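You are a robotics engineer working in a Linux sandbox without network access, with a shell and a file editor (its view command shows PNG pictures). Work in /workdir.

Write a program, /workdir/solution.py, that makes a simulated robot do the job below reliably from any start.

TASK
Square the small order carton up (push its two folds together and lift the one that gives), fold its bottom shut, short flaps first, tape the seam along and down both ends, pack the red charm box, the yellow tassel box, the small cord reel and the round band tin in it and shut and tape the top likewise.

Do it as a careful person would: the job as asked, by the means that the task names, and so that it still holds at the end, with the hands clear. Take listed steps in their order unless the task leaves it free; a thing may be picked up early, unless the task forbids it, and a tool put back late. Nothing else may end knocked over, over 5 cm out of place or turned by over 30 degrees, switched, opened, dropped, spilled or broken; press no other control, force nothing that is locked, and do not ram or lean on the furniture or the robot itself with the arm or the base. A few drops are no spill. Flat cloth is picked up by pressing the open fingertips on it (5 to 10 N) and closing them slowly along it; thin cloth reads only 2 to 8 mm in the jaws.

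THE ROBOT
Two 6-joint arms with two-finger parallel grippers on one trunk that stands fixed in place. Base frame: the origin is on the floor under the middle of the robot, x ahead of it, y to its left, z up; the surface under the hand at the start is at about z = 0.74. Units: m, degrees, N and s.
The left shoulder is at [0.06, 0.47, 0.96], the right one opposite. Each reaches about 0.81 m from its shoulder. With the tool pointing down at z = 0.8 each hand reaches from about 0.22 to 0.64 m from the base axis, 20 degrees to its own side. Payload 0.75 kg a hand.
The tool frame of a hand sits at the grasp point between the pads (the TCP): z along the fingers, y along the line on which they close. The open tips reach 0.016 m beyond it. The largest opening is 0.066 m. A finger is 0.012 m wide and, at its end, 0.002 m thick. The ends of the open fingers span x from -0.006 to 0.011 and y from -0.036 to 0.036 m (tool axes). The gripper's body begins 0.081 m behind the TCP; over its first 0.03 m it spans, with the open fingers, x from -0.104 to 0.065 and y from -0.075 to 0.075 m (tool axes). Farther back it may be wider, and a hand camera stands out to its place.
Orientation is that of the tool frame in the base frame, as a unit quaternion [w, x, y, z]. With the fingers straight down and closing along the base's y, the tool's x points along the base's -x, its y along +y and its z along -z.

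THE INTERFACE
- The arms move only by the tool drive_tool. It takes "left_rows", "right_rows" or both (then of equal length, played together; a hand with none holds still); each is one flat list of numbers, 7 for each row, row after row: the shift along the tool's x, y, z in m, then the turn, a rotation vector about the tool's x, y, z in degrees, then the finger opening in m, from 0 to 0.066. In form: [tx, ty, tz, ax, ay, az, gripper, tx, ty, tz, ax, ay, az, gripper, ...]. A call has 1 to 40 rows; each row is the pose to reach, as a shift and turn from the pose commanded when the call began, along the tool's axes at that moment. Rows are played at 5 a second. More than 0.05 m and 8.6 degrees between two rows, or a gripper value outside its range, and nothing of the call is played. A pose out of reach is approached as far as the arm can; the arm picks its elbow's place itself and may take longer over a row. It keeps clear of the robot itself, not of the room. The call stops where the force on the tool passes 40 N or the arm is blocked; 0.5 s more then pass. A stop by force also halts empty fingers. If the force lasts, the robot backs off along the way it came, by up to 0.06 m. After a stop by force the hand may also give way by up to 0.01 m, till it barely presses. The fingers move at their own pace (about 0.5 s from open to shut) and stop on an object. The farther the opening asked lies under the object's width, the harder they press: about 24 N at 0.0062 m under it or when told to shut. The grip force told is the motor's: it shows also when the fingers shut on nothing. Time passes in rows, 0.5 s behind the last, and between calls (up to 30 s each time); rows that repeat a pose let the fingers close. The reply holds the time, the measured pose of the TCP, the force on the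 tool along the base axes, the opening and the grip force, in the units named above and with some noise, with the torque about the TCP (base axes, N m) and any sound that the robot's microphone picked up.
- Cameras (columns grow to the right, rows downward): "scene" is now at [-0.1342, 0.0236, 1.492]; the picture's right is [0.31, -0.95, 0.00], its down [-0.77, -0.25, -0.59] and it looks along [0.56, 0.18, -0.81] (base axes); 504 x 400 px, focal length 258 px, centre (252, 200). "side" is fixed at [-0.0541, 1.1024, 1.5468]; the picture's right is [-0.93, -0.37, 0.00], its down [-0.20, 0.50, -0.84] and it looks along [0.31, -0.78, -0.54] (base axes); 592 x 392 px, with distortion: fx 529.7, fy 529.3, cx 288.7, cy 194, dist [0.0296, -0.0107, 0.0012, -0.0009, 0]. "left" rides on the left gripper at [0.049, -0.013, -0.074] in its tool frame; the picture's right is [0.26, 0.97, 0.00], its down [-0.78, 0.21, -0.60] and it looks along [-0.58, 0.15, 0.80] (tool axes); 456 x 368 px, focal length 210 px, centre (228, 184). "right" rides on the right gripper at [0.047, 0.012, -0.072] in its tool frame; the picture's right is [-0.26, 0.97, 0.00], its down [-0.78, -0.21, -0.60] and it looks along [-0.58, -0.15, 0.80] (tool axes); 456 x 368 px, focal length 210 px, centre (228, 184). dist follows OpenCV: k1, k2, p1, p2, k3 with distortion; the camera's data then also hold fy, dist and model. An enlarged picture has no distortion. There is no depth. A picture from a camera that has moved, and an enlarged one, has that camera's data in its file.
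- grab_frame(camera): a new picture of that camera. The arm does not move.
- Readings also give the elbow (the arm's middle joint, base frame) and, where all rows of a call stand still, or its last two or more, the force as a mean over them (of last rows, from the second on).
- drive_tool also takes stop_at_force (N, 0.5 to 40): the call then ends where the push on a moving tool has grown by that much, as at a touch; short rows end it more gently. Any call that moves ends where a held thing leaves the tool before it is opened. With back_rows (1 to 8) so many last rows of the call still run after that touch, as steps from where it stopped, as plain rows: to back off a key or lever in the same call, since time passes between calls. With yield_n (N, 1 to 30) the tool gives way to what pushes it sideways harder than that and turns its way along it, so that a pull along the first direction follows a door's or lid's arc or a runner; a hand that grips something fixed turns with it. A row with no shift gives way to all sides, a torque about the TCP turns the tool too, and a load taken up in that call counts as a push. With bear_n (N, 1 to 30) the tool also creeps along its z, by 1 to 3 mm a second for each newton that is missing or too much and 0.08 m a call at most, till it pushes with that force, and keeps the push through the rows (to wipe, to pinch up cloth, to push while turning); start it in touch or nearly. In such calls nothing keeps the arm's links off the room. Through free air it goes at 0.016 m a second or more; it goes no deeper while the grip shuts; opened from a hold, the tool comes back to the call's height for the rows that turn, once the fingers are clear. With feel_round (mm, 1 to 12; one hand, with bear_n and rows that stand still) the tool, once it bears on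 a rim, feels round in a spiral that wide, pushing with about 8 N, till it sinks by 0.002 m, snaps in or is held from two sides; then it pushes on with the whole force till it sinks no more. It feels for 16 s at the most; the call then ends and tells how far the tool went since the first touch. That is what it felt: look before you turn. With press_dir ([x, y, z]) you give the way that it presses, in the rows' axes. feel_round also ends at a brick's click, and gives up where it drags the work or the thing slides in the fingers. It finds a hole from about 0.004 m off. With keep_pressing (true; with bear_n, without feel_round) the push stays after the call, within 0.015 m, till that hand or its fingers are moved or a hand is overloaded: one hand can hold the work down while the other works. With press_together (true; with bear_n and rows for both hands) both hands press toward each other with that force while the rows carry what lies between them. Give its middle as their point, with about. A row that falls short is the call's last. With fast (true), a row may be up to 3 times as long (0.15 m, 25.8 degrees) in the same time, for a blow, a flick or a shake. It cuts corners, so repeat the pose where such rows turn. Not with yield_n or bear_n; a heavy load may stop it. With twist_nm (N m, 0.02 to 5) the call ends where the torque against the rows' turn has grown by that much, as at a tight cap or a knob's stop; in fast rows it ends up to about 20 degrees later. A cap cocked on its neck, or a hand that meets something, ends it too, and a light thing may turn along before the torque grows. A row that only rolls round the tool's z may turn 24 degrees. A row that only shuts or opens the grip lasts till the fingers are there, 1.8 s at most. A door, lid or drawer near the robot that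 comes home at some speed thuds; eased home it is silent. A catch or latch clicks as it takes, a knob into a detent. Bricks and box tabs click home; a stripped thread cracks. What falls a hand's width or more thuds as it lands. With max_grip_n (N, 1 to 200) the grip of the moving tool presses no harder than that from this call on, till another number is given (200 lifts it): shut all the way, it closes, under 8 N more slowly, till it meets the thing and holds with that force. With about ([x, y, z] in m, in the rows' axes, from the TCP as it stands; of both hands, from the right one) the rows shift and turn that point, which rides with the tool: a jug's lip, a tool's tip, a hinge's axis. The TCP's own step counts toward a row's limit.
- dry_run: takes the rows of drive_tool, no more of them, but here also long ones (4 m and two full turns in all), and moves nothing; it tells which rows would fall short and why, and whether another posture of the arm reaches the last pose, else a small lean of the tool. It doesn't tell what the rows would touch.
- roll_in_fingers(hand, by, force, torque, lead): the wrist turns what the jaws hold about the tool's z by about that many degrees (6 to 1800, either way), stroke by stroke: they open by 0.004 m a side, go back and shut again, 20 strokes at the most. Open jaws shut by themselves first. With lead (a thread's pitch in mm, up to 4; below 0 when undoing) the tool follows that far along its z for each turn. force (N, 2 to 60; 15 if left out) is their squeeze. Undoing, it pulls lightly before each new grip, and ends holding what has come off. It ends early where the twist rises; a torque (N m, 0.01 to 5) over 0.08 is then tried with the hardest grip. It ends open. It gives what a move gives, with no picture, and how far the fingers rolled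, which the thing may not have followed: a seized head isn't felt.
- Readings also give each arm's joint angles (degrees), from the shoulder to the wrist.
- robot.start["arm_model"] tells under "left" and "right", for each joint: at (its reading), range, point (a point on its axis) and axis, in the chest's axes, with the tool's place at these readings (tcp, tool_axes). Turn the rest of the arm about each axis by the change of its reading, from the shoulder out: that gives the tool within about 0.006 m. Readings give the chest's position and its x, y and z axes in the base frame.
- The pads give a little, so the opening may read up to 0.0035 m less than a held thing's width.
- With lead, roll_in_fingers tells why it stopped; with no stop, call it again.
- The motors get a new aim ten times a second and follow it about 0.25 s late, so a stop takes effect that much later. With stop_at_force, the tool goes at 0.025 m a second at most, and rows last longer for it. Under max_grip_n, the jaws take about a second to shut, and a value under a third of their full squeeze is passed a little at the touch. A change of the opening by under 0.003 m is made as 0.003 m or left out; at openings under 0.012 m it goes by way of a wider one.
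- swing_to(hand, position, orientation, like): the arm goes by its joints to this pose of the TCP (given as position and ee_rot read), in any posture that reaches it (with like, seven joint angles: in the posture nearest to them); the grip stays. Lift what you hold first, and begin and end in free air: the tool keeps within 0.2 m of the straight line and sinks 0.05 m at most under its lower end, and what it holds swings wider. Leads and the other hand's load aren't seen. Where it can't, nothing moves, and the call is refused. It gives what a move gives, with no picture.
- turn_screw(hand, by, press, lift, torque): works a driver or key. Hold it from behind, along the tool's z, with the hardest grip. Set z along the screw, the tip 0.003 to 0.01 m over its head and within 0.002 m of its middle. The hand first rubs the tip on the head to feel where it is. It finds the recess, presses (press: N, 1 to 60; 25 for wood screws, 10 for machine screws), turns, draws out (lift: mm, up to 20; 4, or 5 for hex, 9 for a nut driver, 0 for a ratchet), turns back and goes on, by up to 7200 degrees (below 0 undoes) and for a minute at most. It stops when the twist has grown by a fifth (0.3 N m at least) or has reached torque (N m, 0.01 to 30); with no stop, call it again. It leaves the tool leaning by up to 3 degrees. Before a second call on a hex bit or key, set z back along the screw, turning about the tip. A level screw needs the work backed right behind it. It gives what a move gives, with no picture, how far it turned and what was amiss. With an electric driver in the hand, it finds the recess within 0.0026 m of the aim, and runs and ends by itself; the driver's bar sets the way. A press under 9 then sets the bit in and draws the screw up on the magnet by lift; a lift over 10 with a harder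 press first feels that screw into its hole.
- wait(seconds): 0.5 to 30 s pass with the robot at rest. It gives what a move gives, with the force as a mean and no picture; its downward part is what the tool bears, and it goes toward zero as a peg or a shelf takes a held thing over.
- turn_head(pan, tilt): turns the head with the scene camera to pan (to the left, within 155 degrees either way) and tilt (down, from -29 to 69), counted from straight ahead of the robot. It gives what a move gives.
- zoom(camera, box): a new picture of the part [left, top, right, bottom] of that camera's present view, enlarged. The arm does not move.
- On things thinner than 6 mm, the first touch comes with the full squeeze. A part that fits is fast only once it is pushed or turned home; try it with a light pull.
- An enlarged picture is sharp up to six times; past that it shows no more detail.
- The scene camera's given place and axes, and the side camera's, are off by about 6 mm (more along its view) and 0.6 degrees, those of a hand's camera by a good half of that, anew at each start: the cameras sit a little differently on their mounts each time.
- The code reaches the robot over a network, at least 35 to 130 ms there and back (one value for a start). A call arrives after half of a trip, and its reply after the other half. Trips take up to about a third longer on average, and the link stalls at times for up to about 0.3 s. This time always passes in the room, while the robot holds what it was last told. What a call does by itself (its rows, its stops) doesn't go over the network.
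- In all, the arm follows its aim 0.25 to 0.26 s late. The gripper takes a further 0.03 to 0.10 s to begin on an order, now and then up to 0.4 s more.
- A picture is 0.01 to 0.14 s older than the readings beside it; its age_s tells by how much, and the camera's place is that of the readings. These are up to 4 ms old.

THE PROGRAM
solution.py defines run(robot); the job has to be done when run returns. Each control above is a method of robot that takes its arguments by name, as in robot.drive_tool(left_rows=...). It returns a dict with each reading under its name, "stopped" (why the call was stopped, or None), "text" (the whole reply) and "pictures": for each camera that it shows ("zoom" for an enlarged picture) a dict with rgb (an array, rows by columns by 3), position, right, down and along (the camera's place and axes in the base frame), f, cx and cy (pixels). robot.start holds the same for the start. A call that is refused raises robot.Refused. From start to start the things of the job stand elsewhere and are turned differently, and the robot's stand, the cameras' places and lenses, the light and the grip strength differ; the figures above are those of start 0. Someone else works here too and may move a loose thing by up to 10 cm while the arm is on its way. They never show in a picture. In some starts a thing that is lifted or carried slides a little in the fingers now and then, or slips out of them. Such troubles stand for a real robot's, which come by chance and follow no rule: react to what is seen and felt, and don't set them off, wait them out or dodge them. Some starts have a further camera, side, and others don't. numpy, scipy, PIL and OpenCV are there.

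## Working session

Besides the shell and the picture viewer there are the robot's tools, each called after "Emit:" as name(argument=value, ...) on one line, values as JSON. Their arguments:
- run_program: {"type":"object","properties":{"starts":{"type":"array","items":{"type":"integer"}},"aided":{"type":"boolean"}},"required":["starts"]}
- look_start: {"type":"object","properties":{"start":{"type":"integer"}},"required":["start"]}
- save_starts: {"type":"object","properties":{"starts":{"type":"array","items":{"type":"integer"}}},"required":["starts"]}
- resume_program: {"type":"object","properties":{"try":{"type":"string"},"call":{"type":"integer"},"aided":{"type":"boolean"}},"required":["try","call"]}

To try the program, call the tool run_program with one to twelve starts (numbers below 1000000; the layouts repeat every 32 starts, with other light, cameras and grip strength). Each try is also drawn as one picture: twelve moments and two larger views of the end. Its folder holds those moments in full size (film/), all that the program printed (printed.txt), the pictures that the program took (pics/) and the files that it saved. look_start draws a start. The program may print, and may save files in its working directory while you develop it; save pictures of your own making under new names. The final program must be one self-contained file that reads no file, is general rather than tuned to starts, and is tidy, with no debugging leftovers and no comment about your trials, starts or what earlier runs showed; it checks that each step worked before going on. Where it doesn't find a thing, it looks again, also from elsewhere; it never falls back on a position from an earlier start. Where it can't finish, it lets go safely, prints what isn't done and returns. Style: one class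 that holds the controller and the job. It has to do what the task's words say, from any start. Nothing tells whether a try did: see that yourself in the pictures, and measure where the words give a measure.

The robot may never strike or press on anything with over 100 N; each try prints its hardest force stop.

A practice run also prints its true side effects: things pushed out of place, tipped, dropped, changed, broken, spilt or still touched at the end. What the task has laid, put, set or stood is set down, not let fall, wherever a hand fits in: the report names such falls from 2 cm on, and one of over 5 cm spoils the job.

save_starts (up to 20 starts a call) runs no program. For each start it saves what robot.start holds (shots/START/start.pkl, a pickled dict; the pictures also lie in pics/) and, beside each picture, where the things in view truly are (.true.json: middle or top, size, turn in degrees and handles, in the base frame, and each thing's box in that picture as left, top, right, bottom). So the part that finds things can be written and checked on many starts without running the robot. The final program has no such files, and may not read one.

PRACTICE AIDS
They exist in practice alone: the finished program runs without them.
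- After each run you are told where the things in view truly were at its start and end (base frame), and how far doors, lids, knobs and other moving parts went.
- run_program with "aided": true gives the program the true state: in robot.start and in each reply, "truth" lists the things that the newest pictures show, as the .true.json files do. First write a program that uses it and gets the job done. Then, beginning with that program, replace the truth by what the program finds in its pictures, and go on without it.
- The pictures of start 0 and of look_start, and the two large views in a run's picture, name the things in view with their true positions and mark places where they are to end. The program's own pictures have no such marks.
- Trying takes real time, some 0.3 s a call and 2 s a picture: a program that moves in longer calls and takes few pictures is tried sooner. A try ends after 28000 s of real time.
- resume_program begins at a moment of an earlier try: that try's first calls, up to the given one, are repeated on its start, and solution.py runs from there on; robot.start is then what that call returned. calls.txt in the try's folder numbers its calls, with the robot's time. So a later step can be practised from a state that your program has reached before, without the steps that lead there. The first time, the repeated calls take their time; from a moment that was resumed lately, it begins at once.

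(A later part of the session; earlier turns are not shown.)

```bash
cd /workdir && cat src/geom.py && cat src/ctrl.py && cat mkd.sh && cat dev/devbase.py
```

```text
from collections import namedtuple

import cv2
import numpy as np
from scipy.optimize import least_squares, minimize
from scipy.spatial.transform import Rotation

HANDS = ('left', 'right')
SIDE = {'left': 1.0, 'right': -1.0}
OTHER = {'left': 'right', 'right': 'left'}
X, Y, Z = np.eye(3)
TABLE = 0.74
OPEN = 0.066
TIP = 0.016


def vec(*a):
    return np.array(a, float)


def norm(v):
    return float(np.linalg.norm(v))


def unit(v):
    return np.asarray(v, float) / norm(v)


def sin(deg):
    return np.sin(np.radians(deg))


def cos(deg):
    return np.cos(np.radians(deg))


def wrap(deg, period=360.0):
    return (deg + period / 2) % period - period / 2


def heading(deg):
    return vec(cos(deg), sin(deg), 0)


def azimuth(v):
    return float(np.degrees(np.arctan2(v[1], v[0])))


def turn(axis, deg):
    return Rotation.from_rotvec(unit(axis) * np.radians(deg)).as_matrix()


def rotvec(R):
    return np.degrees(Rotation.from_matrix(R).as_rotvec())


def between(a, b, share):
    """The pose that lies this share of the way from pose a to pose b."""
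    return a[0] + share * (b[0] - a[0]), a[1] @ Rotation.from_rotvec(share * np.radians(rotvec(a[1].T @ b[1]))).as_matrix()


def frame(z, y):
    """The tool orientation with the fingers along z, closing as nearly along y as possible."""
    z = unit(z)
    y = unit(y - z * (z @ y))
    return np.column_stack([np.cross(y, z), y, z])


def aim(az, tilt, roll=0.0):
    """A tool that points toward az, tilt degrees off straight down; unrolled, its camera is on top."""
    return frame(heading(az) * sin(tilt) - Z * cos(tilt), heading(az - 90)) @ turn(Z, roll)


# The arms: waist, shoulder, elbow, forearm roll, wrist pitch and wrist roll, in degrees.
UPPER, FORE, WRIST, CRANK = 0.3058, 0.3, 0.2, 11.3
LOWEST = vec(-170, -95, 28, -170, 12, -172)
HIGHEST = vec(170, 68, 165, 170, 120, 172)
STIFFNESS = vec(78, 500, 450, 30, 80, 25)  # N m per radian
DRAG = vec(0.06, 0.65, 0.44, 0.25, 0.26, 0.18)  # degrees by which friction holds each joint back


def shoulder(hand):
    return vec(0.06, 0.47 * SIDE[hand], 0.96)


def links(hand, q):
    """Elbow, wrist, TCP and tool orientation for one posture or an array of them."""
    q = np.asarray(q, float)
    upper = Rotation.from_euler('ZY', np.stack([q[..., 0], q[..., 1] + CRANK], -1), degrees=True)
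    fore = Rotation.from_euler('ZY', np.stack([q[..., 0], q[..., 1] + q[..., 2]], -1), degrees=True)
    R = (fore * Rotation.from_euler('ZYZ', q[..., 3:], degrees=True)).as_matrix()
    elbow = shoulder(hand) + UPPER * upper.as_matrix()[..., 2]
    wrist = elbow + FORE * fore.as_matrix()[..., 2]
    return elbow, wrist, wrist + WRIST * R[..., 2], R


def forward(hand, q):
    return links(hand, q)[2:]


def posture(hand, p, R):
    """The joint angles for a tool pose, with the arm at full stretch if it is too far."""
    w = p - WRIST * R[:, 2] - shoulder(hand)
    d = np.clip(norm(w), 0.05, UPPER + FORE - 1e-6)
    bend = np.degrees(np.arccos((d * d - UPPER ** 2 - FORE ** 2) / (2 * UPPER * FORE)))
    lean = np.degrees(np.arctan2(norm(w[:2]), w[2]) - np.arccos((UPPER ** 2 + d * d - FORE ** 2) / (2 * UPPER * d)))
    M = (turn(Z, azimuth(w)) @ turn(Y, lean + bend)).T @ R
    pitch = np.degrees(np.arccos(np.clip(M[2, 2], -1, 1)))
    return vec(azimuth(w), lean - CRANK, bend + CRANK, azimuth(M[:, 2]), pitch, azimuth(vec(-M[2, 0], M[2, 1])))


def slack(q):
    """How many degrees a posture keeps from the nearest end of a joint's useful range."""
    return float(min((q - LOWEST).min(), (HIGHEST - q).min()))


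def torques(hand, q, force, at):
    """The joint torques with which the arm pushes with this force at a point."""
    elbow, wrist, _, R = links(hand, q)
    across = heading(q[0] + 90)
    along = (wrist - elbow) / FORE
    axes = (Z, across, across, along, turn(along, q[3]) @ across, R[:, 2])
    points = (shoulder(hand), shoulder(hand), elbow, wrist, wrist, wrist)
    return vec(*[a @ np.cross(at - o, force) for a, o in zip(axes, points)])


def hand_shape(gap):
    """Balls (x, y, z, radius in the tool frame) that cover a hand."""
    balls = [(-0.082, 0, -0.108, 0.03), (-0.045, 0, -0.115, 0.02), (0.05, 0, -0.08, 0.018),
             (0, 0, -0.14, 0.038), (0, 0, -0.19, 0.038)]
    balls += [(0, y, -0.102, 0.026) for y in (-0.055, -0.02, 0.02, 0.055)]
    for s in (-1, 1):
        balls += [(0, s * (gap / 2 + y), z, r) for y, z, r in ((0, 0.012, 0.006), (0.006, -0.018, 0.011), (0.012, -0.055, 0.018))]
    return np.array(balls)


def arm_shape(hand, qs, balls):
    """Centres (postures x balls x 3) and radii of the balls that cover a hand and its forearm."""
    elbow, wrist, p, R = links(hand, np.atleast_2d(qs))
    forearm = [wrist + (elbow - wrist) * s for s in (0.17, 0.35, 0.55, 0.8)]
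    centres = np.concatenate([p[:, None] + np.einsum('nij,kj->nki', R, balls[:, :3]), np.stack(forearm, 1)], 1)
    return centres, np.concatenate([balls[:, 3], np.full(4, 0.038)])


def box_distance(points, box):
    """Signed distances from points to a box (centre, axes, half sizes)."""
    centre, axes, half = box
    d = np.abs((points - centre) @ axes) - half
    return np.linalg.norm(np.maximum(d, 0), axis=-1) + np.minimum(d.max(-1), 0)


def block(low, high):
    return (vec(*low) + high) / 2, np.eye(3), (vec(*high) - low) / 2


# A waypoint: the TCP, its orientation, the opening, and a force that is to be exerted at a point.
Way = namedtuple('Way', 'p R gap force at', defaults=(None, None, None))


def tip_at(tip, R, gap=None, force=None):
    """The waypoint that brings the middle of the fingertips to a point."""
    return Way(tip - TIP * R[:, 2], R, gap, force, tip)


def moved(way, shift):
    return Way(way.p + shift, way.R, way.gap)


class Trouble(Exception):
    """A step of the job could not be done."""
    # ---------------------------------------------------------------- readings and moves

    def call(self, name, **arguments):
        reply = getattr(self.robot, name)(**arguments)
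        if 'left_position' in reply:
            self.now = reply
        return reply

    def pose(self, hand):
        w, x, y, z = self.now[hand + '_ee_rot']
        return vec(*self.now[hand + '_position']), Rotation.from_quat([x, y, z, w]).as_matrix()

    def joints(self, hand):
        return posture(hand, *self.pose(hand))

    def force(self, hand):
        return vec(*self.now[hand + '_force'])

    def width(self, hand):
        return self.now[hand + '_finger_gap']

    def tip(self, hand):
        p, R = self.pose(hand)
        return p + TIP * R[:, 2]

    def rebase(self, hand):
        """Takes the measured pose as the one aimed at, as the robot does after a stop."""
        self.sent[hand] = self.pose(hand)
        self.goal[hand] = Way(*self.pose(hand))
        self.lead[hand], self.strain[hand] = np.zeros(6), np.zeros(6)

    def anchor(self, hand):
        """Books what a free hand is off its goal as an offset, which later moves make up for."""
        (p, R), (p0, R0), goal = self.pose(hand), self.sent[hand], self.goal[hand]
        self.sent[hand] = p0 + p - goal.p, R @ goal.R.T @ R0

    def command(self, hand, before, q, strain):
        """The pose to command so that the arm gets from one posture to the next against friction and load."""
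        change = q - before
        self.lead[hand] = np.clip(self.lead[hand] + 4 * change, -DRAG, DRAG)
        return forward(hand, q + self.lead[hand] + strain)

    def play(self, tracks, **options):
        """Plays equally long lists of (position, orientation, opening); returns why it stopped, if it did."""
        rows, last = [], {h: self.sent[h] for h in tracks}
        for row in zip(*tracks.values()):
            row = dict(zip(tracks, row))
            parts = int(max(max(norm(row[h][0] - last[h][0]) / 0.048, norm(rotvec(last[h][1].T @ row[h][1])) / 8.3) for h in row)) + 1
            rows += [{h: (*between(last[h], row[h], (k + 1) / parts), row[h][2]) for h in row} for k in range(parts)]
            last = row
        while rows:
            count = 1
            while count < min(40, len(rows)) and all(norm(rotvec(self.sent[h][1].T @ rows[count][h][1])) < 150 for h in tracks):
                count += 1
            part, rows, lists = rows[:count], rows[count:], {}
            for h in tracks:
                p0, R0 = self.sent[h]
                lists[h + '_rows'] = [round(float(v), 5) for p, R, gap in (row[h] for row in part)
                                      for v in (*(R0.T @ (p - p0)), *rotvec(R0.T @ R), np.clip(gap, 0, OPEN))]
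                self.sent[h], self.gap[h] = part[-1][h][:2], part[-1][h][2]
            reply = self.call('drive_tool', **lists, **options)
            if reply['stopped'] or 'out of reach' in reply['text']:
                for h in tracks:
                    self.rebase(h)
            if reply['stopped']:
                return reply['stopped']
        return None

    def go(self, step=0.03, hold=0, left=None, right=None, **options):
        """Moves one hand or both in straight lines through waypoints, by about step per row."""
        ways = {h: [w] if isinstance(w, Way) else list(w) for h, w in (('left', left), ('right', right)) if w}
        tracks = {h: [] for h in ways}
        at = {h: posture(h, *self.goal[h][:2]) for h in ways}
        for k in range(max(map(len, ways.values()))):
            to = {h: w[min(k, len(w) - 1)] for h, w in ways.items()}
            count = int(max(max(norm(to[h].p - self.goal[h].p) / step, norm(rotvec(self.goal[h].R.T @ to[h].R)) / 6.5) for h in ways) - 1e-3) + 1
            for h, way in to.items():
                strain = np.zeros(6)
                if way.force is not None:
                    strain = np.degrees(torques(h, posture(h, way.p, way.R), way.force, way.at) / STIFFNESS)
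                gap = (tracks[h][-1][2] if tracks[h] else self.gap[h]) if way.gap is None else way.gap
                for s in np.arange(1, count + 1) / count:
                    q = posture(h, *between(self.goal[h], way, s))
                    q = np.clip(at[h] + wrap(q - at[h]), LOWEST - vec(2, 5, 4, 3, 12, 2), HIGHEST + 1)
                    tracks[h].append((*self.command(h, at[h], q, self.strain[h] + s * (strain - self.strain[h])), gap))
                    at[h] = q
                self.goal[h], self.strain[h] = way, strain
        return self.play({h: t + t[-1:] * hold for h, t in tracks.items()}, **options)

    def settle(self, *hands, tolerance=0.002):
        """Brings free hands exactly to their goals."""
        for _ in range(2):
            off = [h for h in hands if norm(self.pose(h)[0] - self.goal[h].p) > tolerance]
            for h in off:
                self.anchor(h)
            if off:
                self.go(**{h: self.goal[h] for h in off})

    def grip(self, hand, gap, **options):
        goal = self.goal[hand]
        return self.go(hold=2, **{hand: goal._replace(gap=gap)}, **options)

    def travel(self, hand, way):
        """Moves a free hand to a waypoint by its joints, round whatever is in the way."""
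        end = posture(hand, way.p, way.R)
        if slack(end) < -3:
            raise Trouble(f'the {hand} hand cannot reach its place')
        if way.gap is not None:
            self.gap[hand] = way.gap
        for _ in range(3):
            chain = self.route(hand, posture(hand, *self.goal[hand][:2]), end)
            if chain is None:
                raise Trouble(f'the {hand} hand has no free way')
            track = []
            for a, b in zip(chain, chain[1:]):
                p, R = forward(hand, np.linspace(a, b, 21))
                speed = max(np.linalg.norm(np.diff(p, axis=0), axis=1).max() / 0.038, np.abs(b - a).max() / 200,
                            np.linalg.norm(rotvec(R[:-1].transpose(0, 2, 1) @ R[1:]), axis=1).max() / 7)
                qs = np.linspace(a, b, int(20 * speed) + 2)
                track += [(*self.command(hand, q0, q1, 0), self.gap[hand]) for q0, q1 in zip(qs, qs[1:])]
            self.goal[hand], self.strain[hand] = Way(way.p, way.R), np.zeros(6)
            if not self.play({hand: track + track[-1:]}):
                return self.anchor(hand)
            self.go(**{hand: moved(self.goal[hand], 0.04 * Z)})
        raise Trouble(f'the {hand} hand is blocked')

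    def balls(self, hand):
        return np.vstack([hand_shape(self.gap[hand]), *self.load[hand]])

    def clearance(self, hand, qs, boxes):
        """How far each of these postures keeps from the boxes and from the other arm."""
        centres, radii = arm_shape(hand, qs, self.balls(hand))
        others, sizes = arm_shape(OTHER[hand], self.joints(OTHER[hand]), self.balls(OTHER[hand]))
        apart = (np.linalg.norm(centres[:, :, None] - others[0], axis=-1) - sizes).min(-1)
        for box in boxes:
            apart = np.minimum(apart, box_distance(centres, box))
        return (apart - radii).min(-1)

    def route(self, hand, start, end, margin=0.035):
        """The shortest chain of postures found from start to end that keeps clear of everything."""
        boxes = self.obstacles()
        ends = [(forward(hand, q), min(margin, self.clearance(hand, q, boxes)[0]) - 0.003) for q in (start, end)]

        def free(chain):
            qs = np.vstack([np.linspace(a, b, int(np.abs(b - a).max() / 3) + 2) for a, b in zip(chain, chain[1:])])
            gone = np.cumsum(np.abs(np.diff(qs, axis=0, prepend=qs[:1])) @ vec(8, 8, 6, 2, 3, 2) / 1000)
            need = np.minimum(margin, np.minimum(ends[0][1] + 0.1 * gone, ends[1][1] + 0.1 * (gone[-1] - gone)))
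            return (self.clearance(hand, qs, boxes) >= need).all()

        def length(chain):
            return sum(np.max(np.abs(b - a) * vec(1.5, 1.5, 1.5, 1, 1, 1)) for a, b in zip(chain, chain[1:]))

        def near(p, R, size):
            away = unit(shoulder(hand) - p) * rng.random() + Z * rng.random() - R[:, 2] * rng.random() + 0.4 * rng.normal(size=3)
            return posture(hand, p + size * rng.random() * unit(away), R)

        if free([start, end]):
            return [start, end]
        rng, best = np.random.default_rng(0), None
        for attempt in range(1500):
            if best and attempt > 250:
                break
            size = 0.15 + 0.25 * rng.random()
            vias = [near(*pose, size) for pose, _ in ends]
            middle = (vias[0] + vias[1]) / 2 + rng.normal(size=6) * vec(20, 15, 15, 15, 15, 15) + vec(15 * SIDE[hand], -15, 0, 0, 0, 0)
            vias = [vias[:1], vias[1:], vias, [middle], [vias[0], middle, vias[1]]][attempt % 5]
            chain = [start, *vias, end]
            if min(map(slack, vias)) >= 0 and (not best or length(chain) < length(best)) and free(chain):
                best = chain
        return best
#!/bin/bash
cd /workdir; python3 - "$1" <<'P'
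import sys
s=open('src/geom.py').read()+open(sys.argv[1]).read().replace('#CTRL','\n'+open('src/ctrl.py').read()).replace('#DEV','\n'+open('dev/devbase.py').read())
open('solution.py','w').write(s)
P
python3 -m py_compile solution.py
import time, pickle, json

class Dev(Job):
    def __init__(self, robot):
        self.calls = 0; self.T = {}; self.seen = {}; self.t0 = time.time()
        super().__init__(robot)
        self.note(robot.start)

    def call(self, name, **kw):
        r = super().call(name, **kw); self.calls += 1
        if r.get('pictures'): self.note(r)
        for l in r['text'].split('\n'):
            if name in ('drive_tool', 'swing_to') and not r.get('stopped') and not any(l.startswith(k) for k in ('t:', 'left_', 'right_', 'chest', 'head', 'left joints', 'right joints', 'stops so far')): print('   TEXT', self.calls, l[:160])
        if r.get('stopped') and 'stop_at_force' not in kw: print('   STOP', self.calls, str(r['stopped'])[:160])
        return r

    def note(self, r):
        self.seen = {t['name'].replace('small order carton ', ''): t for t in r.get('truth') or []}
        self.T.update(self.seen)

    def st(self, tag, hands=HANDS):
        s = f'[{self.calls}|{self.now["t"]:.0f}s] {tag}:'
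        for h in hands:
            p, R = self.pose(h); g = self.goal[h]
            s += f' {h[0].upper()} {np.round(p,3).tolist()} e{np.round((p-g[0])*1000).astype(int).tolist()} r{np.round(rotvec(R@g[1].T)).astype(int).tolist()} F{np.round(self.force(h)).astype(int).tolist()} g{self.width(h)*1000:.1f}'
        print(s.replace(', ', ','))

    def angles(self):
        a = ' '.join(n[0] + n.split()[1][0].upper() + '%.4g' % t['now'] for n, t in sorted(self.seen.items(), key=lambda e: e[0].split()[1:] + [e[0]]) if 'now' in t and len(n.split()) > 1)
        b = ' '.join(f"{n.split()[-1]}{t.get('centre', t.get('top'))}y{t.get('yaw')}t{t.get('tilt')}" for n, t in self.seen.items() if n in ('small order carton',))
        print('    ', a, b)

    def peek(self, cam, P, half):
        if not hasattr(self, 'views'): self.views = {}
        if cam not in self.views: self.views[cam] = self.call('grab_frame', camera=cam)['pictures'][cam]
        p = self.views[cam]; d = vec(*P) - p['position']; z = d @ p['along']
        u, v = p['cx'] + p['f'] * (d @ p['right']) / z, p['cy'] + p['f'] * (d @ p['down']) / z
        H, W = p['rgb'].shape[:2]; k = H / W; h = min(half * p['f'] / z, W / 2)
        u = np.clip(u, h, W - h); v = np.clip(v, h * k, H - h * k)
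        return self.call('zoom', camera=cam, box=[int(round(x)) for x in (u - h, v - h * k, u + h, v + h * k)])['pictures']['zoom']

    def save(self, name):
        d = {k: v for k, v in self.__dict__.items() if k not in ('robot', 'now', 'calls', 't0')}; d['goal'] = {h: tuple(w) for h, w in self.goal.items()}
        pickle.dump(d, open(f'/tmp/st_{name}.pkl', 'wb'))
        print('saved', name, 'at call', self.calls)

    def restore(self, name):
        self.__dict__.update(pickle.load(open(f'/tmp/st_{name}.pkl', 'rb'))); self.goal = {h: Way(*w) for h, w in self.goal.items()}
```

```bash
cd /workdir; ls dev tools src; cat dev/d2.py
```

```text
dev:
base.py
d1.py
d2.py
devbase.py
devtools.py
e1.py
e10.py
e11.py
e12.py
e13.py
e14.py
e15.py
e16.py
e17.py
e18.py
e19.py
e2.py
e20.py
e21.py
e22.py
e23.py
e24.py
e25.py
e26.py
e3.py
e4.py
e5.py
e6.py
e7.py
e8.py
e9.py
stiff.log

src:
ctrl.py
geom.py

tools:
chk.py
last.sh
mont.py
out.sh
rect.py
summ.py
tail.sh

class Job:
    def __init__(self, robot):
        self.robot, self.now = robot, robot.start
        self.sent, self.goal, self.lead, self.strain = {}, {}, {}, {}
        for h in HANDS: self.rebase(h)
        self.gap = {h: 0.0 for h in HANDS}
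        self.load = {h: [] for h in HANDS}

    def obstacles(self):
        return [block((0.15, -1, 0), (1.2, 1, 0.78)), block((-0.4, -0.7, 0), (0.18, 0.7, 0.83)), block((0.64, -0.45, 0.7), (0.9, 0.35, 1.01)),
                block((0.6, 0.25, 0.7), (0.9, 0.65, 0.88)), block((-0.5, -1.2, 0), (1.2, -.64, 2)), (self.cc - Z * .05, turn(Z, self.yaw), vec(.122, .09, .14))]
#CTRL
#DEV

def run(robot):
    j = Dev(robot)
    def look():
        j.peek('scene',[.4,-.05,.92],.27); j.angles()
    def go(ws,**kw): return j.go(**{h:[w[h] for w in ws] for h in HANDS},**kw)
    def where():
        T=j.T['small order carton']; j.yaw=yaw=T['yaw']+180; j.cc=vec(*T['centre'][:2],.9265)+heading(yaw-90)*.0865
        return j.cc,heading(yaw),heading(yaw-90),yaw
    def straddle(h,t,gap,out,dz):
        s=SIDE[h]; R=aim(yaw+(180 if s>0 else -12),t,-90); k=R[:,1]*np.sign(R[2,1])
        return tip_at(cc+s*u*(.122+out)+Z*dz+k*gap/2,R,gap)
    def shorts(): return {h:[t['now'] for nme,t in j.T.items() if nme in ('left bottom flap','right bottom flap') and ((vec(*t['centre'])-cc)@u)*SIDE[h]>0][0] for h in HANDS}
    def tool(h,phi): return aim(-88,np.interp(phi,[0,90],[58,42]),180) if h=='left' else aim(80,np.interp(phi,[0,90],[62,45]))
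    def push(h,phi,F=0,r=.062,out=.003,du=0.0):
        s=SIDE[h]; e=-s*n*sin(phi)+Z*cos(phi); m=s*n*cos(phi)+Z*sin(phi)
        return tip_at(cc+s*n*.0865+Z*.0035+u*(.04+du)+e*r+m*out,tool(h,phi),0.0,-m*F)
    def brace(h,F=0,out=.003): return push(h,0,F,-.012,out)
    def ang(k): return [t['now'] for nme,t in sorted(j.T.items()) if nme.endswith('bottom flap') and nme.split()[0] in k]
    look()
    for want in (128,133,138):
        cc,u,n,yaw=where()
        for h in HANDS: j.travel(h,straddle(h,48,.066,.03,.03))
        j.st('over')
        go([{h:straddle(h,*a) for h in HANDS} for a in ((48,.066,.004,-.012),(35,.066,.004,-.04),(28,.066,.003,-.05))],step=.012,hold=2); j.st('in'); look()
        g={h:.066 for h in HANDS}
        for k in range(3):
            a=shorts()
            if max(want-a[h] for h in HANDS)<1.2: break
            g={h:g[h]-(np.clip((want-a[h])*.0009,.003,.025) if want-a[h]>=1.2 else 0) for h in HANDS}
            go([{h:straddle(h,28,g[h],.003,-.05) for h in HANDS}],hold=3); print(g); look()
        j.call('wait',seconds=25 if want==128 else 8)
        go([{h:straddle(h,*a) for h in HANDS} for a in ((28,.066,.004,-.05),(35,.066,.006,-.03),(48,.066,.01,0),(48,.066,.035,.03))],step=.015); print('rest'); look()
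        cc,u,n,yaw=where()
        j.travel('left',brace('left',out=.03)); j.travel('right',push('right',0,out=.03))
        PH=(0,10,20,32)
        j.go(step=.012,hold=3,right=[push('right',p,6) for p in PH],left=[brace('left',6*cos(p)) for p in PH]); j.st('push'); look()
        done=max(ang(('front','back')))>20
        go([{'left':brace('left',out=.03),'right':push('right',0,out=.03)}],step=.015); look()
        if done: break
    j.save('jam')
```

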